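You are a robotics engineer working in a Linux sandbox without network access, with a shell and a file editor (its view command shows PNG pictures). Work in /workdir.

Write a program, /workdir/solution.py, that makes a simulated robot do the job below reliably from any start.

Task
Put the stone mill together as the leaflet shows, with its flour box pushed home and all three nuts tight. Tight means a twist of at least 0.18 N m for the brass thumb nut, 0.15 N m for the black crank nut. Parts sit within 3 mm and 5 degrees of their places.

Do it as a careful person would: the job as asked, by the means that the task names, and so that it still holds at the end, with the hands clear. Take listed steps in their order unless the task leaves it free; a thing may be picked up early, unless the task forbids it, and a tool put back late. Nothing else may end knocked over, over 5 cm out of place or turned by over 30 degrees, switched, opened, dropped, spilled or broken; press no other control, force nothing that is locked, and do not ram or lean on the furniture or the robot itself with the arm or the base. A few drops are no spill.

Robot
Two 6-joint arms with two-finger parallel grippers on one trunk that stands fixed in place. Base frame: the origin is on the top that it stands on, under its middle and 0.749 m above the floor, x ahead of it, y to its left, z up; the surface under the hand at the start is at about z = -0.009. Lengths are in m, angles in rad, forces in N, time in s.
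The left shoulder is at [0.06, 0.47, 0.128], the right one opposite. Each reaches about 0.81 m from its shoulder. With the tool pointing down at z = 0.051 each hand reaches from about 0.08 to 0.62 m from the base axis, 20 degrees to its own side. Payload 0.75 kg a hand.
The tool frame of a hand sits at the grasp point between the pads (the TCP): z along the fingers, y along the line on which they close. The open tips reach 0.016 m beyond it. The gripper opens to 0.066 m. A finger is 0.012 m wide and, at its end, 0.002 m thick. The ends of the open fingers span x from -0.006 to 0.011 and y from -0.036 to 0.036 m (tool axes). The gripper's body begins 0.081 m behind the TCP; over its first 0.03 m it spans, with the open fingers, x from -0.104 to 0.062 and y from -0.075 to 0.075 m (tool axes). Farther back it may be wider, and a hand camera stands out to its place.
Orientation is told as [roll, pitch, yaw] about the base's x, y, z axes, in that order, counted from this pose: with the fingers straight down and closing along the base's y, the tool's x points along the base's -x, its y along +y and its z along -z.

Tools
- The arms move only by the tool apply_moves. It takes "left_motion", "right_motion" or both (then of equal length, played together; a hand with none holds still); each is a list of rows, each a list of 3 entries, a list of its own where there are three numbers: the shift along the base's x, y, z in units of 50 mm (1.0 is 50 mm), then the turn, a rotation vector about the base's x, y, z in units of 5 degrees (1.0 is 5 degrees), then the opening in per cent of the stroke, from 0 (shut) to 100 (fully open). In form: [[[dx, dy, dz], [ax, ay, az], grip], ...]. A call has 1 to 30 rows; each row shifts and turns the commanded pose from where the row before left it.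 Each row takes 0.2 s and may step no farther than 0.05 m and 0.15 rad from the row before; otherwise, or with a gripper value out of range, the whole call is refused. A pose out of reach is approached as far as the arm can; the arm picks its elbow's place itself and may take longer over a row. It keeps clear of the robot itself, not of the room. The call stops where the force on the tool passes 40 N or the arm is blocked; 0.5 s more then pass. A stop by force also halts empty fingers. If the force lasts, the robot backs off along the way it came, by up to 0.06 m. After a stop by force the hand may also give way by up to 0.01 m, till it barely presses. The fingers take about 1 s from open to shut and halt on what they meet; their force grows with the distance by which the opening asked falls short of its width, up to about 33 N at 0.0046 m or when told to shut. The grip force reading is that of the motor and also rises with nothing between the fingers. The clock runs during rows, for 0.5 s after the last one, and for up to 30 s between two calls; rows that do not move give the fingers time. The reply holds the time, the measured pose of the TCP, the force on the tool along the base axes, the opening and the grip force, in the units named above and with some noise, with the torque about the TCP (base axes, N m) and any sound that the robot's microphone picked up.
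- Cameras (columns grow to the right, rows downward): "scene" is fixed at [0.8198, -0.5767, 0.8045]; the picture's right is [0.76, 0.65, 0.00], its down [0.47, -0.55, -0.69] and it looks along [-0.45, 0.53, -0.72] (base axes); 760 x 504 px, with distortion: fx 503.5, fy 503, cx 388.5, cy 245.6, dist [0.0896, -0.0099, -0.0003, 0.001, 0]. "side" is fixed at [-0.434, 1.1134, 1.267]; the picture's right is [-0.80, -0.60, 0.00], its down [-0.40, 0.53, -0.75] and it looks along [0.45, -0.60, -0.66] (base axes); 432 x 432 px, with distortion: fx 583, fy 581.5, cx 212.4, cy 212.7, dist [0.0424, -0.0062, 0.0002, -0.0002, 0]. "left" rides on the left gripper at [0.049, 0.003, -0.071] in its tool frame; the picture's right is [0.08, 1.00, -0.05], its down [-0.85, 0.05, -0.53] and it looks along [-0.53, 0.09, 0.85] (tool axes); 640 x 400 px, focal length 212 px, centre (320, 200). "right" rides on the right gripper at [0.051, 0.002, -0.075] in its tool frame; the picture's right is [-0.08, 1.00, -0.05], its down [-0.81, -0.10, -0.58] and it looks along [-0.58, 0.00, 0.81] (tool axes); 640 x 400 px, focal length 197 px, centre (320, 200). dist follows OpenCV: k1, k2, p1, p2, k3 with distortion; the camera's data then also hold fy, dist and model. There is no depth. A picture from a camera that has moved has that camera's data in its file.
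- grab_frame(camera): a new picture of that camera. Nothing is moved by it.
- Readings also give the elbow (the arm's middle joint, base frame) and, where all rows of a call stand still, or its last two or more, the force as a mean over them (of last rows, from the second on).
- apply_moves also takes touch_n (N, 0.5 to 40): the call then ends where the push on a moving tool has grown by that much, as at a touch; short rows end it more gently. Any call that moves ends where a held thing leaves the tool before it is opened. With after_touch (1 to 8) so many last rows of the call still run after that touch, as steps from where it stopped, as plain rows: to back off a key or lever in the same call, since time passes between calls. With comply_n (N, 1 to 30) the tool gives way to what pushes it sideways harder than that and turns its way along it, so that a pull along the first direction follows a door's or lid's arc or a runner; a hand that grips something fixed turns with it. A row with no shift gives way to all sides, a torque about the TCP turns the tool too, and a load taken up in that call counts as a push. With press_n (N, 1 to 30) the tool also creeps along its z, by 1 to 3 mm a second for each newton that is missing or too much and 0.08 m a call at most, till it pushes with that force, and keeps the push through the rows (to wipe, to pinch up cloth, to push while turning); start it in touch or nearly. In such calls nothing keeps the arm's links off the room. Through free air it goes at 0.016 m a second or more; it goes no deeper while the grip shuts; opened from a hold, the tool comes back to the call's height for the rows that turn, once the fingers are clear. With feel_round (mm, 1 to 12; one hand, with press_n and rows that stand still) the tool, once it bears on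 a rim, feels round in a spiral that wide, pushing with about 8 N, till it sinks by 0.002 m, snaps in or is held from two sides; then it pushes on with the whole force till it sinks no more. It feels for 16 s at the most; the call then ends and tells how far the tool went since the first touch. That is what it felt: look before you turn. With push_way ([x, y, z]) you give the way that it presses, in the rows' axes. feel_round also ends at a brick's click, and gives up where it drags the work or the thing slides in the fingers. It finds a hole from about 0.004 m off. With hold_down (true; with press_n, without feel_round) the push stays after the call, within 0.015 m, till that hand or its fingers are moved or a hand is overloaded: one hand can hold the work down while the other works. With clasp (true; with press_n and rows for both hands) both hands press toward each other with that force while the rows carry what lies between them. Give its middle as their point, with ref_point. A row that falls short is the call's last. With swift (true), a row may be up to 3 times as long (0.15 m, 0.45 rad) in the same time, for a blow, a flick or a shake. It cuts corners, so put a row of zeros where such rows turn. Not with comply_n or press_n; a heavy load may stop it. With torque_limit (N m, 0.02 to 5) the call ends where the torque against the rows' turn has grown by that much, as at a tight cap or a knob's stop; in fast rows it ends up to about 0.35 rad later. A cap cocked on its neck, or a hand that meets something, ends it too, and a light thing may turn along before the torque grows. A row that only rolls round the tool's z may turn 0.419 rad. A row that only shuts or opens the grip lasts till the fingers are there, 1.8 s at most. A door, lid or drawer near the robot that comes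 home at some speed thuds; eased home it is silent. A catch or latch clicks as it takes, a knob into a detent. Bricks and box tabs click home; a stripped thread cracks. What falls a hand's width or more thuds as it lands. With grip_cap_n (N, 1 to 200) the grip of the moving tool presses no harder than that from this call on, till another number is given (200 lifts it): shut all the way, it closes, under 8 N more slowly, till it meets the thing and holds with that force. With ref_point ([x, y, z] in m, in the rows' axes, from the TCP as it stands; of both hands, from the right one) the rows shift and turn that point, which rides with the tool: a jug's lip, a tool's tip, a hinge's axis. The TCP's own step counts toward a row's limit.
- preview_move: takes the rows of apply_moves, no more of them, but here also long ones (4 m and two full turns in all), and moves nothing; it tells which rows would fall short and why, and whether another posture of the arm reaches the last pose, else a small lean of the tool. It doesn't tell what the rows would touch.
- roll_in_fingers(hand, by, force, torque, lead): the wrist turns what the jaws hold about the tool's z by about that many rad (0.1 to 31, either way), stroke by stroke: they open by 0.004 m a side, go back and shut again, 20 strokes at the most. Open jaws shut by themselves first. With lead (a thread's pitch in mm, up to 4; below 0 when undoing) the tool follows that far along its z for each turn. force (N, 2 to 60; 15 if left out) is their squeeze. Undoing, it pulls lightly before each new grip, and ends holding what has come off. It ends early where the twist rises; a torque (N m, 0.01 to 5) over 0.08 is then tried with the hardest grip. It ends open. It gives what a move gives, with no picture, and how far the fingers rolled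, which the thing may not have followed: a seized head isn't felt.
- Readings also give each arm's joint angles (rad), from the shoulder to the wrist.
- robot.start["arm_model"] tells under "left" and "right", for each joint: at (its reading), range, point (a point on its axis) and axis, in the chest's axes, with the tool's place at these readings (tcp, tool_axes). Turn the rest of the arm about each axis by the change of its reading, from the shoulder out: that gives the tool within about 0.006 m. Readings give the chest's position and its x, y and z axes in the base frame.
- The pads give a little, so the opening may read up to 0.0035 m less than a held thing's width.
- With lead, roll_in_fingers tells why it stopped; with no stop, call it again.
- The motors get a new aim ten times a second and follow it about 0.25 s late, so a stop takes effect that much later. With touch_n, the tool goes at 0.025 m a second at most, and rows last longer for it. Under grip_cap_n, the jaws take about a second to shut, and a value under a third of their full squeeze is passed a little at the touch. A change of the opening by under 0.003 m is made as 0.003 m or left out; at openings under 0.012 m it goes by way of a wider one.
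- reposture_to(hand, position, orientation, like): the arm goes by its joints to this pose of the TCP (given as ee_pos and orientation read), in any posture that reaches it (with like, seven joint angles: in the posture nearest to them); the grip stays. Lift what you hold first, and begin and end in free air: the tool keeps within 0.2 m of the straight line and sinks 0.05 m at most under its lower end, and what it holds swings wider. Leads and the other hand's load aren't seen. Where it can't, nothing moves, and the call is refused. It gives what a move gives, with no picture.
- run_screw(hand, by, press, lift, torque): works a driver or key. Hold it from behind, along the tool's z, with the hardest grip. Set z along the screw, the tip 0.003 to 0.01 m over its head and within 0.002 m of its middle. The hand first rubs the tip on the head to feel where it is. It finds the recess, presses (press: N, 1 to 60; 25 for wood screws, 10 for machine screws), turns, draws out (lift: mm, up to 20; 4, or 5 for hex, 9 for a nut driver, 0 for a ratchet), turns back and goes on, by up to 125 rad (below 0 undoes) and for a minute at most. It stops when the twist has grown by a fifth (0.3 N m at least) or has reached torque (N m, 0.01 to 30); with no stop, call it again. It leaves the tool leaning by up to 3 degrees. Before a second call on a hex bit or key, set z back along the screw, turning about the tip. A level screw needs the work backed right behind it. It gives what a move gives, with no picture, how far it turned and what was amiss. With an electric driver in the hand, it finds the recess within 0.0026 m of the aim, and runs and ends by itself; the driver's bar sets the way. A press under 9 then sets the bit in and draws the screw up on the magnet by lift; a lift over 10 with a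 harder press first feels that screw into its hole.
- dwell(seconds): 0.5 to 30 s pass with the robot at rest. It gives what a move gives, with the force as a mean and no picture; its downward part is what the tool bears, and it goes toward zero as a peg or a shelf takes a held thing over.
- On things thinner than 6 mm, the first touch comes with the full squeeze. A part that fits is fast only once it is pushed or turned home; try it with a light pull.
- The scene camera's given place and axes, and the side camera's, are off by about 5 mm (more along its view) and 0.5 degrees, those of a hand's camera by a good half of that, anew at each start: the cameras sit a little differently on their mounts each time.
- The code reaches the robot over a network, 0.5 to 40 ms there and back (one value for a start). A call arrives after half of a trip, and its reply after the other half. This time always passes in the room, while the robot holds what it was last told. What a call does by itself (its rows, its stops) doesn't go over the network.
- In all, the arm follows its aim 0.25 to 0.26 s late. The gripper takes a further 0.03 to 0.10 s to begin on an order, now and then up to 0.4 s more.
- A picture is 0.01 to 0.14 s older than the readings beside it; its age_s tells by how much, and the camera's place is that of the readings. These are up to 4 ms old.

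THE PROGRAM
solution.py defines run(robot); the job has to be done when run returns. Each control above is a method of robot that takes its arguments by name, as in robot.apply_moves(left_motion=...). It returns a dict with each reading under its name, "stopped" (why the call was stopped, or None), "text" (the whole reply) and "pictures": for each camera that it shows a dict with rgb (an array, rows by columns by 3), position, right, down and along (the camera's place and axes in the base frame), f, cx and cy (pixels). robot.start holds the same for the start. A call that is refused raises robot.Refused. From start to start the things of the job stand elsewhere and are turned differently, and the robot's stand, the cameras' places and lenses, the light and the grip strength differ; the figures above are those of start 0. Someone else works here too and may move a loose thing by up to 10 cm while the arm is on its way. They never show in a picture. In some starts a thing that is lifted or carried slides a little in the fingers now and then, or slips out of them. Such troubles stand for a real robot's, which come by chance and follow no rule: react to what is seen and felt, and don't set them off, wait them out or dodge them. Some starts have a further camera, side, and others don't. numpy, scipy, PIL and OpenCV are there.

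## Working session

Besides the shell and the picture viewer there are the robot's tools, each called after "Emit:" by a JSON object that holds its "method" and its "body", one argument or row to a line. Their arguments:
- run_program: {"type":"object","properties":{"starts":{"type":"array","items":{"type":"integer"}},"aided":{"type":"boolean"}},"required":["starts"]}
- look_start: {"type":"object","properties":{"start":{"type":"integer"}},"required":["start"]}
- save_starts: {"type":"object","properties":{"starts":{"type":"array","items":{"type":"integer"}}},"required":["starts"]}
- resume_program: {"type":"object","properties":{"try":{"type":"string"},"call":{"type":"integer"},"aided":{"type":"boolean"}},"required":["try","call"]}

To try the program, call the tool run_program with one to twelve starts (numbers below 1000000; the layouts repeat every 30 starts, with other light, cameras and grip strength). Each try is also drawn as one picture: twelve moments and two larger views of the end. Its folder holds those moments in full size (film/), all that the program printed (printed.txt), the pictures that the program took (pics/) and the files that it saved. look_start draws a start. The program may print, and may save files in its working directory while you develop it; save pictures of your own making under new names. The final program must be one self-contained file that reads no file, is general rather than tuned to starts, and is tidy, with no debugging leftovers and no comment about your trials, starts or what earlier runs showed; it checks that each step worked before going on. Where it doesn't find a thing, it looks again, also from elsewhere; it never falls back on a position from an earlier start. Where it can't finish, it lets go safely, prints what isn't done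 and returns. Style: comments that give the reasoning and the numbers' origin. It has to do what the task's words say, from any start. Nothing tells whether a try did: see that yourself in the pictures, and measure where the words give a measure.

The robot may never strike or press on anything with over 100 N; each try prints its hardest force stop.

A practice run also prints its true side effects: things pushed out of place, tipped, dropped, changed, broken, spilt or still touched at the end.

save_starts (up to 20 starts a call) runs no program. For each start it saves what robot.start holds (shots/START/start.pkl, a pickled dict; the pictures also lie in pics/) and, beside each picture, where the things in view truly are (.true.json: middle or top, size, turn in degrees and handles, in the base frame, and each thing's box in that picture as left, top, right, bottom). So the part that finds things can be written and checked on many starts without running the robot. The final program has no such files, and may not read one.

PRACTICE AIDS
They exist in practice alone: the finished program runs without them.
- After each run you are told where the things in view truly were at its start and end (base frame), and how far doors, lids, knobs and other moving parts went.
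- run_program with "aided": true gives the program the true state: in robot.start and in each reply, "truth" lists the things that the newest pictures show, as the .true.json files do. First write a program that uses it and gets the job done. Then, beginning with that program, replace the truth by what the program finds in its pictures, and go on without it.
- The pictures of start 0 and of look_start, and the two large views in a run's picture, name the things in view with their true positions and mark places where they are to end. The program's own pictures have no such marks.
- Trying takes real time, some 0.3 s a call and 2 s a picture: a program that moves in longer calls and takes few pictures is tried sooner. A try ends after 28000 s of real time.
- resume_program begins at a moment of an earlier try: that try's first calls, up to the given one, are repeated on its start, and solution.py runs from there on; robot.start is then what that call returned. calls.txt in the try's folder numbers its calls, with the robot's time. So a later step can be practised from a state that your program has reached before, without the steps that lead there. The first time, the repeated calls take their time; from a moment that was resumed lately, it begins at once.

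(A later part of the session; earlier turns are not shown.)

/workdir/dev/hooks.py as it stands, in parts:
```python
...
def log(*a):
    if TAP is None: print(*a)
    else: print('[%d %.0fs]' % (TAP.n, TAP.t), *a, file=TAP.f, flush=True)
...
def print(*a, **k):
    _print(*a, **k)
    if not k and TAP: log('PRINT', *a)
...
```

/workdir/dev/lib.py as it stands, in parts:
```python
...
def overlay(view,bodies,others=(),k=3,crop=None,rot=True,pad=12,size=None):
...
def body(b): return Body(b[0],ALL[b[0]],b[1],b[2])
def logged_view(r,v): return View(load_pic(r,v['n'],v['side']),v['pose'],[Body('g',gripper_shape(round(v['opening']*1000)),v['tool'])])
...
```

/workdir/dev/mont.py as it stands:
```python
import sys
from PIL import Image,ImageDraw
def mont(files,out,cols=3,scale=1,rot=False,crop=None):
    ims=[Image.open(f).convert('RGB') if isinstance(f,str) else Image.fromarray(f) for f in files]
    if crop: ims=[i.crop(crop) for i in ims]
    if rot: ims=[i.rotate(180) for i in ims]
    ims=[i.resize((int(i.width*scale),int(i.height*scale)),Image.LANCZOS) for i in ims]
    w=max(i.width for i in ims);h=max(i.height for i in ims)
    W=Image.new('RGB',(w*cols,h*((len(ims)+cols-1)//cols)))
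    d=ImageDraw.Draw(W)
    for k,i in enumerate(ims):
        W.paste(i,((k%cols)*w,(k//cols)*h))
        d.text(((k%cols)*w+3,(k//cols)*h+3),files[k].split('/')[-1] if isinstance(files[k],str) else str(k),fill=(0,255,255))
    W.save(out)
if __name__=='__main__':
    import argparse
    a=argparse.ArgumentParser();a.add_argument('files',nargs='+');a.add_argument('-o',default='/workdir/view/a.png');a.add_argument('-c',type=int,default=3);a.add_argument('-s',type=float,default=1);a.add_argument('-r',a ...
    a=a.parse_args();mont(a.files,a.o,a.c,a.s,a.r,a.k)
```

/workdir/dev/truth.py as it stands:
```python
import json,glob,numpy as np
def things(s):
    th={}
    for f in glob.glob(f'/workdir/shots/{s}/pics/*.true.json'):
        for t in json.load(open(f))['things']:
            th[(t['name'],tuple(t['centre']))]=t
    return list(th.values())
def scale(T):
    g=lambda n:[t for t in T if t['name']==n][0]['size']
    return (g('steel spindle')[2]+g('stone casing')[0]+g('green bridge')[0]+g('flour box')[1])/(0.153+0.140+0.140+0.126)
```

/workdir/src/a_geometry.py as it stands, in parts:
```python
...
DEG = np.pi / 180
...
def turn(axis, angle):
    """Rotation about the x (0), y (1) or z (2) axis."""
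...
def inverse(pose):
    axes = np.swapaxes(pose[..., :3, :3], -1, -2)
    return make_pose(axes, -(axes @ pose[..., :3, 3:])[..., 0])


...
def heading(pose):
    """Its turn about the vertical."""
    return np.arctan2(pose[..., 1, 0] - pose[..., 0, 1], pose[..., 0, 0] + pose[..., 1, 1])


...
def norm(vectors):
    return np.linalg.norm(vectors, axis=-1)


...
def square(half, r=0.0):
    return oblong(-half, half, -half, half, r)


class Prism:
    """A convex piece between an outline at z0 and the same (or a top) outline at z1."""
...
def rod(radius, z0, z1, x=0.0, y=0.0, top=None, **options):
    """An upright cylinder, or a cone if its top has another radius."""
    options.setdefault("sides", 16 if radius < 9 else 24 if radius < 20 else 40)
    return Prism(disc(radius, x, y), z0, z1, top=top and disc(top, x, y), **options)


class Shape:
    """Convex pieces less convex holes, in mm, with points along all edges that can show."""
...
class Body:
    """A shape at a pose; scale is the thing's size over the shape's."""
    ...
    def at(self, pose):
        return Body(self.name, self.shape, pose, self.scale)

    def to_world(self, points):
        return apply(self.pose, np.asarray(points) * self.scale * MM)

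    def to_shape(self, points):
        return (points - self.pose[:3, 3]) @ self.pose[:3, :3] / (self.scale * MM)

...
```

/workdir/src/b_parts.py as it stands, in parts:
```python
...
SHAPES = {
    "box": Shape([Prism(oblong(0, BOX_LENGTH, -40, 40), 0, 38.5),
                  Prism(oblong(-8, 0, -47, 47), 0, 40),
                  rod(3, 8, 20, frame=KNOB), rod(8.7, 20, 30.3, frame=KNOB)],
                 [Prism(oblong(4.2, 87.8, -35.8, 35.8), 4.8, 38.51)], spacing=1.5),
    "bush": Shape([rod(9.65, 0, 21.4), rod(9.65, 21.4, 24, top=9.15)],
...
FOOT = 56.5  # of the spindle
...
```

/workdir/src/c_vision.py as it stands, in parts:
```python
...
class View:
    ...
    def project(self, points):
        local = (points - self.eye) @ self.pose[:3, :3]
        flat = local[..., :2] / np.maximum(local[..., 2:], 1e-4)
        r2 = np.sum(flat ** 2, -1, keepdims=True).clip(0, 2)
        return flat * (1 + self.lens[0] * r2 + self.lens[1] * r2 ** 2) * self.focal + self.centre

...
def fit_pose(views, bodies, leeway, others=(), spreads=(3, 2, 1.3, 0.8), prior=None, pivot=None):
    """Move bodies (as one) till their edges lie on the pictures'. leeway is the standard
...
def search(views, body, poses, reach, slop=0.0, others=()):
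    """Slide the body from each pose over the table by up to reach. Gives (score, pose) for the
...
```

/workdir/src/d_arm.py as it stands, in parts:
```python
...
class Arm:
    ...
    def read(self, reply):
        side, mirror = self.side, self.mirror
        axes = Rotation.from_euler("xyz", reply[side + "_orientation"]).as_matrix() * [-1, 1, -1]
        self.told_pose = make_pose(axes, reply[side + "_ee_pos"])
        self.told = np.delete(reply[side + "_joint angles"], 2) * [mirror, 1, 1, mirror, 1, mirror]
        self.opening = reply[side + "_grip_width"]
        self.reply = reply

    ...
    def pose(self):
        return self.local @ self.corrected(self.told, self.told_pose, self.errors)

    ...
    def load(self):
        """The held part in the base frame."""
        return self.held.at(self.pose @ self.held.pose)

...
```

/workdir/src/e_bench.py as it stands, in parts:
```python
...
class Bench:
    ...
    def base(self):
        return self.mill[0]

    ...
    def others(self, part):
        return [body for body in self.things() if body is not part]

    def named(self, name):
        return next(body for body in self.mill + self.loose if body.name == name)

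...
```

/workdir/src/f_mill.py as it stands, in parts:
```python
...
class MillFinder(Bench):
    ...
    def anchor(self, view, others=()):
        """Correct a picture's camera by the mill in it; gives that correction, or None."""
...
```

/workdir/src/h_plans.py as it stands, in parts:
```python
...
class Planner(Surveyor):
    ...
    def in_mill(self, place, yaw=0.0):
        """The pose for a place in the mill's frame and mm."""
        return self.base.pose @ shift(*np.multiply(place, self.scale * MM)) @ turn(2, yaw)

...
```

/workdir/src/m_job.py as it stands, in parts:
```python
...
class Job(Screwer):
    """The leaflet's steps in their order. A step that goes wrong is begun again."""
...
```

```bash
cd /workdir && awk -F'[][ ]' '($2>=1126 && $2<=1142) || ($2>=1316 && $2<=1331)' runs/033_start327/out.log | cut -c1-170 | grep -v "  spot\|STATE"; awk -F'[][ ]' '$2>=712 && $2<=735' runs/033_start325/out.log | cut -c1-190 | grep -v "  spot" | head -50; grep "SPINDLE" runs/033_start325/out.log
```

```text
[1126 2242s]   anchor [ 1.4  0.2  0.5 -0.1  0.1  0.8]
[1126 2242s]   hold sup 0.74 n 302 [ 0.1  0.   0.  -0.1  0.1  0.1] w 21.3
[1128 2244s]   anchor [ 0.9 -0.6 -0.3  0.1  0.1  0.4]
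[1128 2244s]   hold sup 0.77 n 300 [ 0.   0.  -0.  -0.  -0.1 -0.1] w 21.3
[1129 2246s]   settle 1 [-0.7  0.4 -0.2 -0.1  0.1  0.2]
[1130 2249s]     to [  1.4 204.7] err [-1.4 -1.4  1.5 -0.3  0.  -0.1] F [ 3.  2. -6.] 
[1131 2252s]     to [  1.3 202.1] err [-0.5 -0.4  1.4  0.3  0.2 -0.1] F [-1. -4.  8.] 
[1132 2255s]     to [  1.3 199.5] err [ 0.3  0.3 -0.5 -0.1 -0.  -0.3] F [5. 4. 9.] 
[1133 2258s]     to [  1.2 195. ] err [-1.3  0.7 -3.4 -0.4  0.7 -0.1] F [-7. -8.  2.] 
[1134 2261s]     to [  1.1 187.7] err [-1.5  0.4  4.3  0.4 -0.2 -0.1] F [18. 20.  6.] 
[1135 2262s]     to [  1.  195.8] err [ 0.7  0.7 -3.7 -0.2  0.   0. ] F [-17. -17.  -9.] 
[1136 2262s]   anchor [-0.2  0.  -0.9  0.1 -0.1  0.1]
[1136 2262s]   hold sup 0.79 n 357 [ 5.7  0.4 -4.4 -0.5 15.7  0.7] w 21.3
[1137 2266s]     to [  0.9 194. ] err [-0.2  1.   2.9  0.4 -0.2 -0. ] F [-18. -23.  -9.] 
[1138 2269s]     to [  0.9 192.6] err [-0.3  0.5  1.1  0.1  0.3 -0.3] F [-0. -3.  8.] 
[1139 2271s]    STOP apply_moves stopped in row 6 (right hand): the force on the tool passed its limit at 40 N (the readings are from after the stop); the commanded pose 
[1140 2272s]     to [  0.9 189.3] err [-1.2  0.1  4.5  0.7 -0.3  1.5] F [1. 3. 2.] 
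[1140 2272s]  EASE crank True 11 [ -0.3  -3.7 193.7   0.4   0.6 -79.6] [([6.2, -43.3, 176.1], -83, 15)]
[1141 2274s] PRINT At the crank: the right arm doesn't reach there.
[1141 2274s] ===== crank
[1141 2274s] REACH crank left cost 2.9 tilt 30 w 23 [392.57  47.76 193.07] -> [392.97  51.55 184.62]
[1317 2671s]   anchor [ 3.1  1.1 -5.1  0.3  1.   0.1]
[1317 2671s]   hold sup 0.58 n 304 [ 0.   0.  -0.1  0.1 -0.  -0.1] w 21.3
[1319 2673s]   anchor [ 0.7  0.1 -0.6  0.2  0.2 -0. ]
[1319 2673s]   hold sup 0.60 n 306 [-0.  -0.1 -0.   0.  -0.   0. ] w 21.3
[1320 2675s]   settle 1 [-0.2 -0.7 -2.4 -0.5  0.4  0.1]
[1321 2678s]     to [  1.7 202.2] err [ 0.3 -1.8  0.  -0.3 -0.2 -0.1] F [17. 23.  7.] 
[1322 2681s]     to [  1.6 198.2] err [-1.7 -1.4  1.1 -0.2 -0.   0.1] F [2. 3. 5.] 
[1323 2684s]     to [  1.6 195.3] err [-0.9 -0.1  0.8  0.2  0.  -0.2] F [2. 4. 8.] 
[1324 2687s]     to [  1.5 192.1] err [-0.5 -0.3  0.7  0.1  0.1 -0.2] F [ 1. -0.  7.] 
[1325 2690s]     to [  1.5 188.8] err [-1.2  0.2  0.8  0.   0.3 -0.5] F [ 2.  3. 10.] 
[1326 2693s]     to [  1.4 185.6] err [-0.7  1.2  4.3  0.5  0.1 -0.5] F [ 9. 13. 19.] 
[1327 2694s]     to [  1.2 193.7] err [-0.2 -0.5 -2.9 -0.4  0.1  0. ] F [-15. -20.  -9.] 
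[1328 2694s]   anchor [-0.1  0.1  0.4  0.2  0.1  0.1]
[1328 2694s]   hold sup 0.12 n 265 [-1.2 -0.   2.2  0.8  4.5 -0.8] w 21.3
[1329 2698s]     to [  1.1 185.8] err [-0.9 -1.1  6.6  0.4 -0.3 -0.3] F [14. 18.  8.] 
[1329 2698s]  EASE crank True 9 [   0.3   -2.6  192.2    0.2    0.5 -103.7] [([-12.3, -44.8, 175.1], -102, 20)]
[1330 2699s]    SOUND heard: thud
[712 1435s]   hold sup 0.83 n 387 [ 0.8  0.3  0.   0.7 -0.4  0.4] w 25.8
[715 1441s]   anchor [ 0.4  2.5 -0.5 -0.5  0.1  0. ]
[715 1441s]   hold sup 0.74 n 388 [ 0.2 -0.1  0.   0.1 -0.3 -0.1] w 25.8
[717 1443s]   anchor [ 1.8  1.7  2.5 -0.7  0.4  0.2]
[717 1443s]   hold sup 0.73 n 387 [ 0.1  0.   0.  -0.2 -0.2 -0.2] w 25.8
[718 1445s]   settle 1 [-0.1  0.2 -0.7  0.1  0.  -0.2]
[719 1448s]     to [ -0.5 204.2] err [-0.9  0.5  3.8  0.4  0.2  0. ] F [-5. -6. -0.] 
[720 1449s]     to [ -0.8 212.1] err [ 0.3 -0.4 -2.6 -0.  -0.1  0. ] F [-10. -17.  -6.] 
[721 1449s]   anchor [ 0.8  1.6 -0.6 -0.4  0.5  0.3]
[721 1449s]   hold sup 0.72 n 387 [-0.2 -0.  -0.   0.   0.3  0.1] w 25.8
[722 1453s]     to [ -0.8 204.4] err [-1.6 -0.6  2.9  0.   0.2  0.2] F [10. 15.  3.] 
[723 1456s]     to [ -0.8 203.2] err [-1.   0.2  3.8  0.4 -0.1 -0. ] F [2. 4. 7.] 
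[724 1457s]     to [ -0.4 211.2] err [-1.4 -0.4 -2.6 -0.4  0.3  0.1] F [-11. -17.  -6.] 
[725 1457s]   anchor [ 1.6  0.8 -0.8 -0.4  0.3  0.1]
[725 1457s]   hold sup 0.72 n 388 [ 0.1 -0.   0.   0.  -0.1 -0. ] w 25.8
[726 1461s]     to [ -0.4 203.1] err [-1.3  0.4  3.   0.3  0.2 -0.2] F [12. 19.  5.] 
[727 1464s]     to [ -0.5 201.6] err [-1.3  1.   4.4  0.6  0.1  0. ] F [2. 2. 7.] 
[728 1465s]     to [  0.1 210.3] err [ 0.4 -0.8 -1.7 -0.4  0.3 -0.1] F [-12. -16.  -6.] 
[729 1465s]   anchor [-0.6  0.4 -0.1 -0.   0.1  0.2]
[729 1465s]   hold sup 0.74 n 386 [-0.   0.  -0.   0.1  0.   0.1] w 25.8
[730 1469s]     to [  0.1 203.5] err [-1.   0.8  2.4  0.1 -0.   0.2] F [ 8. 10.  2.] 
[731 1472s]     to [  0.1 201.1] err [-1.1  2.   4.7  1.  -0.  -0.2] F [10. 14. 10.] 
[732 1473s]     to [ -1.5 210.1] err [-0.4 -0.4 -2.1 -0.3  0.1  0.2] F [-2. -2. -8.] 
[733 1473s]   anchor [ 0.5 -0.8  0.9 -0.1 -0.  -0.1]
[733 1473s]   hold sup 0.73 n 384 [-0.  -0.  -0.  -0.   0.1 -0. ] w 25.8
[734 1477s]     to [ -1.5 203.5] err [-1.3  1.3  3.1  0.7  0.1 -0.1] F [2. 6. 6.] 
[735 1480s]     to [ -1.5 201.6] err [ 0.1  1.4  5.   0.9 -0.1 -0.3] F [ -8. -11.   0.] 
[430 910s]  SPINDLE [-0.6  0.  56.5 -0.1  0.1 -1.4] [([-3.9, 0.7, 57.7], -91, 0)]
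[443 948s]  SPINDLE [-0.7  0.2 56.4 -0.1 -0.  -1.9] [([-3.9, 0.7, 57.7], -91, 0)]
[699 1417s]  SPINDLE [-0.7  0.1 56.1  1.2  0.2 -4.6] [([-4.0, -1.4, 57.7], -92, 1)]
[781 1572s]  SPINDLE [-0.7  0.  54.5 -1.2  0.9 16.8] [([0.4, 4.9, 57.7], -89, 5)]
[1161 2321s]  SPINDLE [-0.7  0.  56.1  0.   0.3  5.4] [([-3.9, 0.7, 57.7], -91, 0)]
```

```bash
cd /workdir && sed -n 150,215p dev/hooks.py | cut -c1-260; grep -n "def logged_view" -A10 dev/lib.py; grep -n "def body" -A4 dev/lib.py; sed -n 95,200p src/a_geometry.py
```

```text
@after(Hands, 'tell_way_up', lambda s, *a: QUIET.append(1))
def _(s, r, _, p, V): QUIET.pop(); log('WAYUP', r, p.name, p.middle * 1000, p.pose[:3, 2], true_now(p.name)); [note(v, [p], 'way') for v in V]
@after(Hands, 'track_down')
def _(s, r, _, name, last): log('TRACKED', name, last * 1000, s.loose[-1].name, s.loose[-1].middle * 1000, true_now(name))
@after(Surveyor, 'fit_leaflet')
def _(s, r, _, *a): log('LEAFLET', [(b.pose[:2, 3] * 1000, round(heading(b.pose) / DEG)) for b in r], [(t['centre'][:2], t['yaw']) for t in TAP.truth.values() if t['name'] == 'leaflet'])
@after(Surveyor, 'identify')
def _(s, r, _, names, views, *a):
    log('IDENT', len(views), '%d/%d' % (len(r), len(names)), *['%s:%.0f%s' % (p.name, 1000 * min([norm(p.middle[:2] - t['centre'][:2]) for t in TAP.truth.values() if TN.get(t['name']) == p.name] or [-.001]), '^%d' % (lean(p.pose) / DEG) * bool(lean(p.pose) > .
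@after(Arm, 'settle', lambda *a, **k: TAP.n)
def _(s, r, n, goal, *a, **k): log('  settle', TAP.n - n, mm(step_between(goal, s.pose)))
TRACE = []
def traced(s, r, _, goal, *a, **k):
    if TRACE and s.held:
        log('    to', in_mill(TRACE[0], goal @ s.held.pose)[[0, 2]], 'err', mm(step_between(goal @ s.held.pose, s.pose @ s.held.pose)), 'F', np.array(s.reply[s.side + '_wrist_force']).round(), 'push %.0f' % PUSH[0] if 'torques' in k else '')
PUSH = [0]
after(Arm, 'push', lambda s, g, p, f: PUSH.__setitem__(0, norm(f)))(lambda *a: 0)
after(Arm, 'move')(traced); after(Arm, 'wriggle')(traced)
@after(Fitter, 'ease_down', lambda s, *a: (TRACE.append(s), TAP.n)[1])
def _(s, r, n, a, seat, goal): TRACE.clear(); log(' EASE', seat.name, r, TAP.n - n, a.held and in_mill(s, a.pose @ a.held.pose), true_in_mill(s, seat.name))
@after(Drawer, 'slide', lambda s, *a: TRACE.append(s))
def _(s, r, n, a, *_): TRACE.clear(); log(' SLIDE', r, a.held and in_mill(s, a.pose @ a.held.pose))
@after(Fitter, 'measure_spindle')
def _(s, r, _, arm): log(' SPINDLE', in_mill(s, s.named('spindle').pose), true_in_mill(s, 'spindle'))
@after(Fitter, 'measure_among')
def _(s, r, _, part, poses, views):
    log(' SEEN', part.name, len(views), '%.2f' % r, in_mill(s, part.pose), true_in_mill(s, part.name))
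    for v in views: note(v, [part], 'seen', s.others(part))
@after(Hands, 'reach_for', lambda s, part, plan, *o: log('REACH', part.name, plan.arm.side, 'cost %.1f tilt %d w %.0f' % (plan.cost, tilt_of(plan.grasp), plan.width * 1000), part.pose[:3, 3] * 1000, '->', plan.goal[:3, 3] * 1000))
def _(*a): pass
TW = []
@after(Screwer, 'twist')
def _(s, r, *a): TW.append(r)
@after(Screwer, 'pull_tight')
def _(s, r, _, arm, T): s.look(arm); log(' PULL', np.array(TW), true_in_mill(s, s.mill[-1].name), true_in_mill(s, 'crank')); TW.clear()
@after(Screwer, 'screw', lambda s, arm, T, nut, seat: log('SCREW', nut.name, arm.side, 'arc', 7.5 * (len(T) - 1), 'tilt', round(180 - lean(T[0]) / DEG), in_mill(s, nut.pose)))
def _(s, r, *a): log(' SCREWED', r)
@after(Screwer, 'cage')
def _(s, r, _, plan, *a): v = s.look(plan.arm); log('CAGE', plan.arm.side, tilt_of(plan.grasp), true_in_mill(s, 'crank')); note(v, [s.named('crank')], 'cage')
@after(Job, 'get_bearings')
def _(s, *a): save_state(s, 'bearings')
@wrap_method(Job, 'do_step')
def _(old, s, seat):
    if s.mill: save_state(s, 'before ' + seat.name)
    log('=====', seat.name); old(s, seat)
@after(Screwer, 'crank_error')
def _(s, r, *a): log('CRANK', r / DEG, true_in_mill(s, 'crank'))
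128:def logged_view(r,v): return View(load_pic(r,v['n'],v['side']),v['pose'],[Body('g',gripper_shape(round(v['opening']*1000)),v['tool'])])
129-class Up(pickle.Unpickler):
130-    def persistent_load(s,k): return None if k=='tap' else SEATS[k] if isinstance(k,int) else {**globals(),**SHAPES}[k]
131-class Rec:
132-    """a recorded survey run"""
133-    def __init__(s,r,cls=None):
134-        s.r=r;s.views,_=pickle.load(open(r+'/log.pkl','rb'));s.extra=pickle.load(open(r+'/extra.pkl','rb'));s.n=int(r.split('start')[1])
135-        cls=cls or Surveyor;J=s.J=cls.__new__(cls);J.__dict__.update(Up(open(sorted(glob.glob(r+'/state_*.pkl'),key=lambda f:int(f.split('_')[-1][:-4]))[0],'rb')).load())
136-        s.truth=true_bodies(s.extra['truth'],J.scale)
137-    def view(s,v,pose=None):
138-        V=logged_view(s.r,v);V.n=v['n']
127:def body(b): return Body(b[0],ALL[b[0]],b[1],b[2])
128-def logged_view(r,v): return View(load_pic(r,v['n'],v['side']),v['pose'],[Body('g',gripper_shape(round(v['opening']*1000)),v['tool'])])
129-class Up(pickle.Unpickler):
130-    def persistent_load(s,k): return None if k=='tap' else SEATS[k] if isinstance(k,int) else {**globals(),**SHAPES}[k]
131-class Rec:

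def wrap(angle, period=2 * np.pi):
    return (angle + period / 2) % period - period / 2


def norm(vectors):
    return np.linalg.norm(vectors, axis=-1)


def unit(vectors):
    return vectors / np.maximum(norm(vectors), 1e-12)[..., None]


def outline(circles, sides):
    """Corners of the convex outline round circles (x, y, r), listed anticlockwise."""
    circles = np.array(circles, float)
    if len(circles) == 1:
        arcs = [np.arange(sides) * 2 * np.pi / sides]
    else:
        gap = np.roll(circles, -1, 0) - circles
        leave = np.arctan2(gap[:, 1], gap[:, 0]) - np.arccos(-gap[:, 2] / norm(gap[:, :2]))
        spans = (leave - np.roll(leave, 1)) % (2 * np.pi)
        arcs = [np.linspace(end - span, end, 2 + int(span * sides / 7) if r else 1)
                for end, span, r in zip(leave, spans, circles[:, 2])]
    return np.vstack([[x, y] + r * np.c_[np.cos(a), np.sin(a)]
                      for (x, y, r), a in zip(circles, arcs)])


def disc(radius, x=0.0, y=0.0):
    return [(x, y, radius)]


def oblong(x0, x1, y0, y1, r=0.0):
    """The corner circles of a rectangle that is rounded by r."""
    return [(x1 - r, y0 + r, r), (x1 - r, y1 - r, r), (x0 + r, y1 - r, r), (x0 + r, y0 + r, r)]


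def square(half, r=0.0):
    return oblong(-half, half, -half, half, r)


class Prism:
    """A convex piece between an outline at z0 and the same (or a top) outline at z1."""

    def __init__(self, circles, z0, z1, top=None, sides=24, frame=np.eye(4)):
        low, high = outline(circles, sides), outline(top or circles, sides)
        n = len(low)
        self.corners = apply(frame, np.r_[np.c_[low, [z0] * n], np.c_[high, [z1] * n]])
        low, high = self.corners[:n], self.corners[n:]
        walls = unit(np.cross(np.roll(low, -1, 0) - low, high - low))
        self.normals = np.vstack([walls, -frame[:3, 2], frame[:3, 2]])
        self.offsets = np.sum(self.normals * np.vstack([low, low[0], high[0]]), 1)
        self.middle = self.corners.mean(0)
        self.radius = norm(self.corners - self.middle).max()
        i, j = np.arange(n), (np.arange(n) + 1) % n
        # One row an edge: its two corners, then its two faces.
        self.edges = np.vstack([np.c_[i, j, i, [n] * n], np.c_[i + n, j + n, i, [n + 1] * n],
                                np.c_[j, j + n, i, j]])

    def distance(self, points):
        """Below 0 inside. Outside: to the farthest face's plane, then along it to the face."""
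        heights = points @ self.normals.T - self.offsets
        face, height = heights.argmax(-1), heights.max(-1)
        cosines = self.normals @ self.normals.T
        sines = np.sqrt(np.maximum(1 - cosines ** 2, 1e-4))
        aside = ((heights - height[..., None] * cosines[face]) / sines[face]).max(-1)
        return np.where(height > 0, np.hypot(height, aside), height)

    def crossing(self, eye, rays):
        """Where the rays enter and leave the piece, as shares of their length."""
        slope = rays @ self.normals.T
        share = (self.offsets - self.normals @ eye) / np.where(slope == 0, 1e-12, slope)
        return (np.where(slope < 0, share, 0).max(1).clip(0, None),
                np.where(slope >= 0, share, 1).min(1).clip(None, 1))


def rod(radius, z0, z1, x=0.0, y=0.0, top=None, **options):
    """An upright cylinder, or a cone if its top has another radius."""
    options.setdefault("sides", 16 if radius < 9 else 24 if radius < 20 else 40)
    return Prism(disc(radius, x, y), z0, z1, top=top and disc(top, x, y), **options)


class Shape:
    """Convex pieces less convex holes, in mm, with points along all edges that can show."""

    def __init__(self, pieces, holes=(), spacing=1.0):
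        self.pieces, self.holes = list(pieces), list(holes)
        self.corners = np.vstack([piece.corners for piece in self.pieces])
        self.low, self.high = self.corners.min(0), self.corners.max(0)
        self.middle = (self.low + self.high) / 2
        self.radius = norm(self.corners - self.middle).max()
        rows = []
        for prism in self.pieces + self.holes:
            a, b = prism.corners[prism.edges[:, 0]], prism.corners[prism.edges[:, 1]]
            count = np.ceil(norm(b - a) / spacing).astype(int).clip(1, None)
            k = np.repeat(np.arange(len(a)), count)
            share = np.concatenate([(np.arange(c) + 0.5) / c for c in count])[:, None]
            rows.append(np.hstack([a[k] + share * (b - a)[k], (b - a)[k] / count[k, None],
                                   prism.normals[prism.edges[k, 2]],
                                   prism.normals[prism.edges[k, 3]]]))
        rows = np.vstack(rows)
        rows = rows[np.abs(self.distance(rows[:, :3])) < 0.05]
        # A small ring round an edge lies half inside the solid where the surface is smooth;
        # such an edge shows only as an outline. Clearly more or less than half is a crease.
        across = np.cross(unit(rows[:, 3:6]), rows[:, 6:9])
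        inside = sum(self.distance(rows[:, :3] + 0.3 * (np.cos(a) * across
```

```bash
cd /workdir && cat > dev/squarereplay.py <<'E'
from lib import *
import re
w=lambda a:(a+45)%90-45
TIP=Shape([rod(4.9,122,129),Prism(square(3.35), 129, 141), rod(2.8, 141, 148.4)],spacing=0.5)
ims=[]
for f in sorted(glob.glob('runs/03[2-3]*/out.log')):
    r=f[:-8];step=None;V=None
    for l in open(f):
        m=re.search(r'===== (.*)',l)
        if m: step=m[1]
        m=re.search(r'\[(\d+) .*SPINDLE \[(.*?)\] \[\(\[.*?\], (-?\d+), (\d+)',l)
        if m and step=='crank':
            V=V or pickle.load(open(r+'/log.pkl','rb'))[0];n=int(m[1])
            vs=[v for v in V if v['n']<=n][-2:];nx=[v for v in V if v['n']>n][0]
            J=Job.__new__(Job);J.mill=[body(b) for b in nx['mill']];J.loose=[];J.scale=nx['scale']
            W=[logged_view(r,v) for v in vs]
            for x in W: J.anchor(x)
            sp=J.named('spindle');oth=J.others(sp);h0=heading(inverse(J.mill[0].pose)@sp.pose)/DEG
            Y=np.arange(-45,45,7.5);F=[fit_pose(W,[Body('t',TIP,sp.pose@turn(2,(y-h0)*DEG),sp.scale)],[.0002,.0002,.001,.005,.005,.01],oth,(2,1.3,.8)) for y in Y]
            S=np.array([f.support for f in F])
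            print(r[5:],'true %d old %.0f new %.0f'%(w(int(m[3])),w(h0),Y[S.argmax()]),(S*100).round().astype(int),F[0].count,[round(norm(x.eye-sp.to_world([0,0,135]))*1000) for x in W])
            if r[-3:] in('327','325','329'):
                for x in W:
                    c=x.project(sp.to_world([0,0,135])).astype(int);ims.append(overlay(x,[],crop=(c[0]-30,c[1]-30,c[0]+30,c[1]+30),size=300))
mont(ims,'view/a.png',6)
E
python dev/squarereplay.py
```

```text
Traceback (most recent call last):
  File "/workdir/dev/squarereplay.py", line 17, in <module>
    for x in W: J.anchor(x)
                ~~~~~~~~^^^
  File "/workdir/src/f_mill.py", line 142, in anchor
    others=[*others, *(body for body in self.things() if body not in firm)])
                                        ~~~~~~~~~~~^^
  File "/workdir/src/e_bench.py", line 57, in things
    return self.fixtures + self.mill + self.loose
           ^^^^^^^^^^^^^
AttributeError: 'Job' object has no attribute 'fixtures'
```

View /workdir/view/a.png

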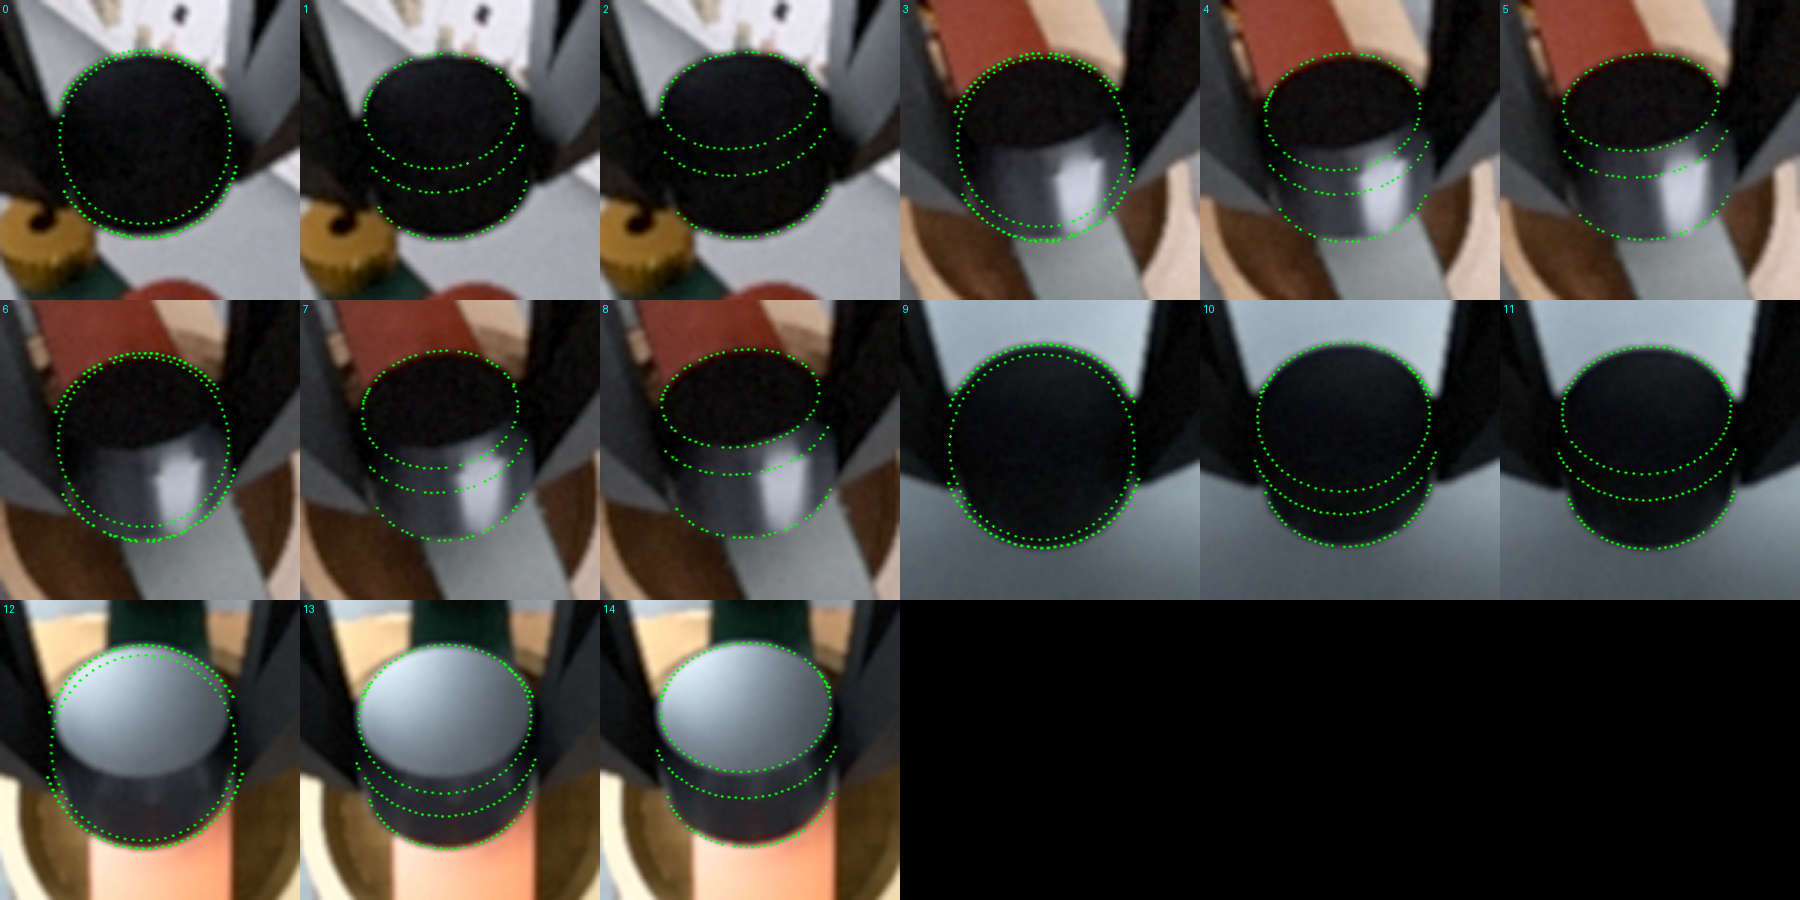

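```bash
cd /workdir && sed -i 's/J.loose=\[\];/J.loose=[];J.fixtures=[];/' dev/squarereplay.py && python dev/squarereplay.py; sed -n 125,160p src/f_mill.py
```

```text
032_start270 true 3 old 4 new 8 [54 54 55 54 53 57 65 66 59 53 52 54] 225 [134, 113]
032_start270 true 3 old 4 new 0 [47 46 47 48 51 54 62 61 56 54 51 48] 225 [110, 132]
032_start274 true -8 old -9 new 8 [38 41 45 47 52 54 54 55 49 46 44 43] 178 [137, 141]
032_start276 true -2 old -2 new -8 [38 39 41 42 47 48 46 46 42 39 38 37] 213 [133, 137]
032_start277 true 0 old 0 new 8 [41 41 44 45 47 48 50 52 45 42 41 39] 190 [136, 135]
032_start281 true 1 old 2 new 0 [46 44 42 43 45 51 57 54 50 48 48 47] 256 [110, 134]
032_start282 true -5 old -3 new 0 [44 41 42 45 51 55 59 55 50 49 49 46] 204 [133, 114]
032_start284 true 0 old -1 new 0 [52 50 50 52 53 57 61 58 53 50 53 52] 222 [132, 132]
032_start285 true -3 old -4 new 0 [46 48 50 51 60 63 63 58 52 48 47 47] 210 [113, 115]
032_start288 true 0 old -0 new 8 [46 45 47 48 54 59 60 60 57 54 54 51] 193 [115, 131]
032_start289 true 5 old 4 new 0 [53 53 54 53 54 57 62 61 57 51 51 53] 227 [133, 114]
032_start290 true 0 old -1 new 0 [42 42 43 45 50 59 61 58 50 46 43 43] 226 [114, 115]
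032_start291 true 4 old 6 new 8 [40 40 40 40 39 47 52 53 49 42 39 37] 228 [112, 113]
033_start301 true 0 old -2 new 0 [44 43 44 46 49 55 56 53 50 48 49 45] 204 [115, 134]
033_start302 true -2 old -6 new 0 [43 41 44 42 46 48 48 46 42 43 41 42] 213 [117, 138]
033_start303 true -1 old -2 new 0 [34 32 37 35 36 37 41 41 37 36 31 34] 195 [116, 137]
033_start317 true 1 old 4 new 8 [46 46 47 51 51 56 60 61 57 51 48 46] 228 [114, 114]
033_start322 true 2 old 2 new 0 [44 45 45 42 41 45 50 49 45 43 42 41] 260 [132, 133]
033_start323 true 2 old 1 new 8 [51 55 55 58 61 61 61 62 57 54 52 48] 193 [135, 138]
033_start324 true 2 old 3 new 0 [45 48 49 52 52 51 56 55 50 44 37 42] 234 [112, 114]
033_start325 true -1 old 5 new 0 [50 51 51 49 53 59 62 58 53 51 51 50] 208 [115, 135]
033_start326 true -4 old -4 new -8 [44 44 42 47 53 60 60 52 49 48 48 46] 222 [113, 133]
033_start327 true -21 old 9 new -22 [37 36 37 39 38 37 36 38 36 34 35 36] 236 [109, 129]
033_start327 true -14 old -9 new -15 [44 45 48 55 59 57 52 46 47 47 46 45] 247 [133, 114]
033_start327 true -14 old -13 new -15 [49 49 50 56 61 56 52 49 54 54 52 50] 250 [133, 132]
033_start327 true -15 old -14 new -15 [47 48 53 57 59 58 58 58 54 50 46 46] 228 [105, 133]
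033_start328 true 0 old -3 new 0 [48 47 49 51 56 57 59 55 52 49 49 47] 203 [116, 132]
033_start329 true 15 old 14 new 15 [41 39 38 39 40 42 46 50 51 51 45 40] 214 [115, 133]
                tool = sighting.arm.corrected(sighting.told, sighting.told_pose, errors)
                seen = inverse(tool @ mount) @ pose
                seen[:3, 3] *= sighting.scale / size
                miss = sighting.weights @ step_between(sighting.view.pose @ seen, sighting.base)
                rows.append(miss / (1 + miss @ miss / 20) ** 0.35)  # a false fit counts little
            return np.concatenate(rows)

        result = least_squares(misses, np.zeros(len(sizes)), ftol=1e-4, max_nfev=40)
        base.pose, base.scale, arms = unpack(result.x)
        self.scale, self.table = base.scale, base.pose[2, 3]
        for arm in self.arms:
            arm.errors, arm.mount = arms[arm]

    def anchor(self, view, others=()):
        """Correct a picture's camera by the mill in it; gives that correction, or None."""
        firm = [body for body in self.mill if body.name not in TURNING]
        fit = fit_pose([view], firm, [0.003] * 3 + [0.008] * 3, spreads=(4, 2.5, 1.5, 0.8),
                       others=[*others, *(body for body in self.things() if body not in firm)])
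        if fit.support < 0.3 or fit.count < 60:
            return None
        correction = self.base.pose @ inverse(fit.pose)
        view.pose = correction @ view.pose
        return correction

    def find_front(self, views):
        """But for the opening for the flour box, the base looks much the same from both sides."""
        base, evidence = self.base, 0.0
        for view, side in itertools.product(views, (-1, 1)):
            points = base.to_world(np.transpose(combinations([side * FRONT], [-41, 41],
                                                             range(12, 46, 3))))
            points = points[view.shows(points, [base])]
            if len(points):
                weight = match_edges(view, points, np.tile(UP, (len(points), 1)), 1.0)[1]
                evidence += side * np.sum(weight - 0.25)
        if evidence < 0:
            base.pose = base.pose @ shift(2 * BASE.middle[0] * self.scale * MM) @ turn(2, np.pi)
```

View /workdir/view/a.png

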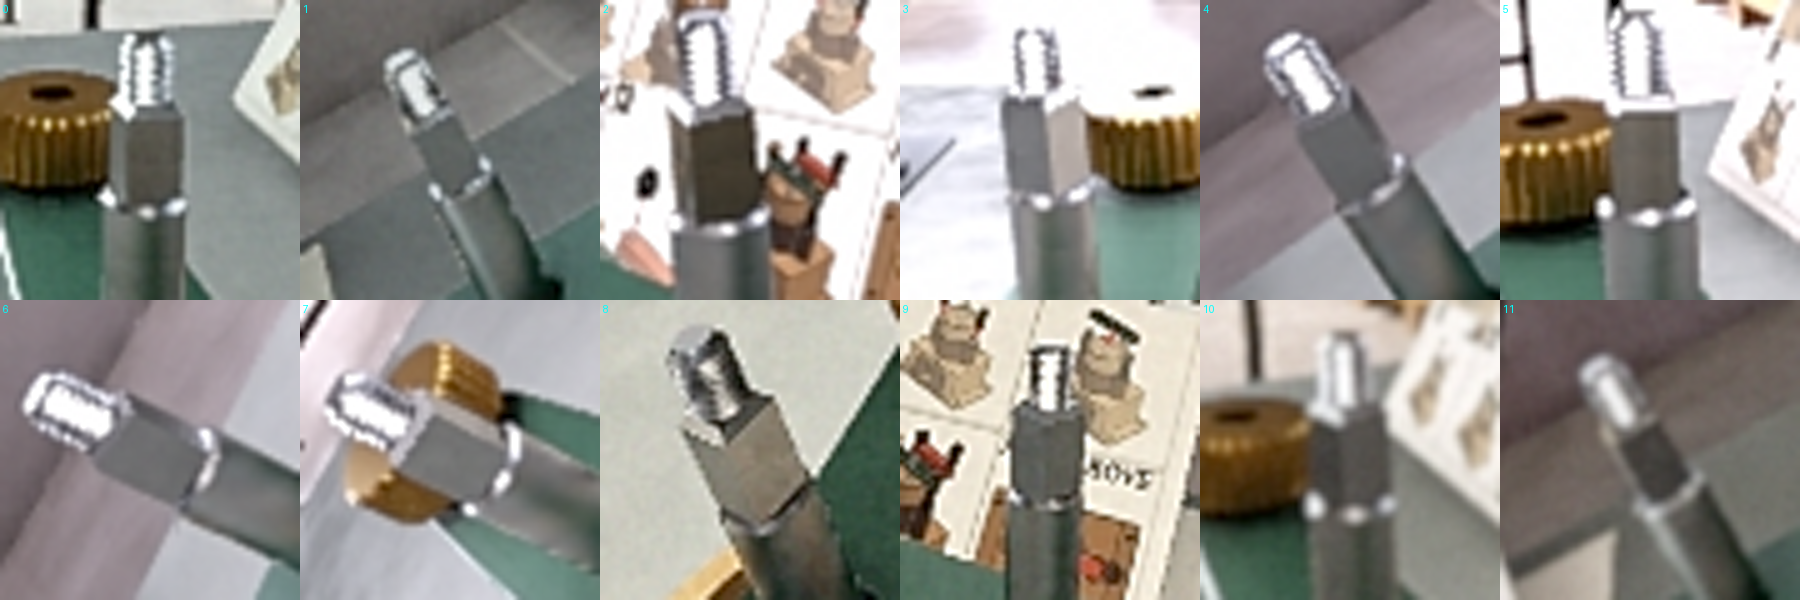

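```bash
cd /workdir && python - <<'E'
s=open('dev/squarereplay.py').read()
a=s.index("            Y=np.arange");b=s.index("            if r[-3:]")
s=s[:a]+'''            out=[]
            for sh,lee in((SHAPES['spindle'],[.0002,.0002,.001,.03,.03,.1]),(SHAPES['spindle'],[.0002,.0002,.001,.005,.005,.1]),(TIP,[.0002,.0002,.001,.005,.005,.1])):
                F=[fit_pose(W,[Body('t',sh,J.in_mill((0,0,FOOT),y*DEG),sp.scale)],lee,oth,(6,4,2.5,1.5,.8) if lee[3]>.01 else (2.5,1.5,1,.8)) for y in (7,-8,22,-23,37,52)]
                f=max(F,key=lambda f:f.support);h=lambda f:w(heading(inverse(J.base.pose)@f.pose)/DEG)
                far=max([g.support for g in F if abs(w(h(g)-int(m[3])))>12])
                out.append('err %3.0f mg %.2f tip %s'%(w(h(f)-int(m[3])),f.support-far,J.base.to_shape(sp.at(f.pose).to_world([0,0,141]))[:2].round(1)))
            print(r[5:],'true %3d old %3.0f |'%(w(int(m[3])),w(h0-int(m[3]))),' | '.join(out))
'''+s[b:]
s=s.replace("J.fixtures=[];","J.fixtures=[];J.seated={};")
open('dev/squarereplay.py','w').write(s)
E
python dev/squarereplay.py
```

```text
032_start270 true   3 old   1 | err   2 mg 0.08 tip [-0.9  0.7] | err   2 mg 0.10 tip [-0.9  0.7] | err   2 mg 0.12 tip [-0.8  0.7]
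032_start270 true   3 old   1 | err   2 mg 0.03 tip [-0.7  0.7] | err   1 mg 0.06 tip [-0.7  0.7] | err   6 mg 0.09 tip [-0.7  0.8]
032_start274 true  -8 old  -1 | err  12 mg 0.03 tip [-1.5  0.1] | err   1 mg 0.06 tip [-1.2 -0.2] | err   2 mg 0.04 tip [-1.3 -0.2]
032_start276 true  -2 old  -0 | err  -2 mg 0.02 tip [-0.2 -1.4] | err   1 mg 0.03 tip [-0.1 -1.3] | err   2 mg 0.03 tip [-0.2 -1.3]
032_start277 true   0 old   0 | err   2 mg 0.04 tip [ 0.1 -0. ] | err   3 mg 0.05 tip [0.1 0. ] | err   9 mg 0.05 tip [0.1 0.1]
032_start281 true   1 old   1 | err  -1 mg 0.04 tip [ 0.  -0.6] | err   2 mg 0.05 tip [ 0.  -0.5] | err  -1 mg 0.09 tip [-0.  -0.5]
032_start282 true  -5 old   2 | err   1 mg 0.04 tip [-0.4  0.7] | err   1 mg 0.05 tip [-0.4  0.6] | err   1 mg 0.05 tip [-0.3  0.7]
032_start284 true   0 old  -1 | err   2 mg 0.08 tip [-1.1 -0.4] | err   2 mg 0.07 tip [-1.1 -0.4] | err   2 mg 0.09 tip [-1.  -0.3]
032_start285 true  -3 old  -1 | err   2 mg 0.08 tip [-0.1 -0.1] | err   2 mg 0.10 tip [-0.1 -0.1] | err  -8 mg 0.06 tip [ 0.3 -0.4]
032_start288 true   0 old  -0 | err  -0 mg 0.09 tip [-0.6 -1.1] | err   5 mg 0.05 tip [-0.6 -0.9] | err  -2 mg 0.06 tip [-0.  -0.8]
032_start289 true   5 old  -1 | err  -3 mg 0.07 tip [-0.  -0.3] | err  -1 mg 0.09 tip [-0.  -0.3] | err   4 mg 0.09 tip [-0.2 -0.2]Traceback (most recent call last):
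  File "/workdir/dev/squarereplay.py", line 23, in <module>
    far=max([g.support for g in F if abs(w(h(g)-int(m[3])))>12])
ValueError: max() iterable argument is empty
```

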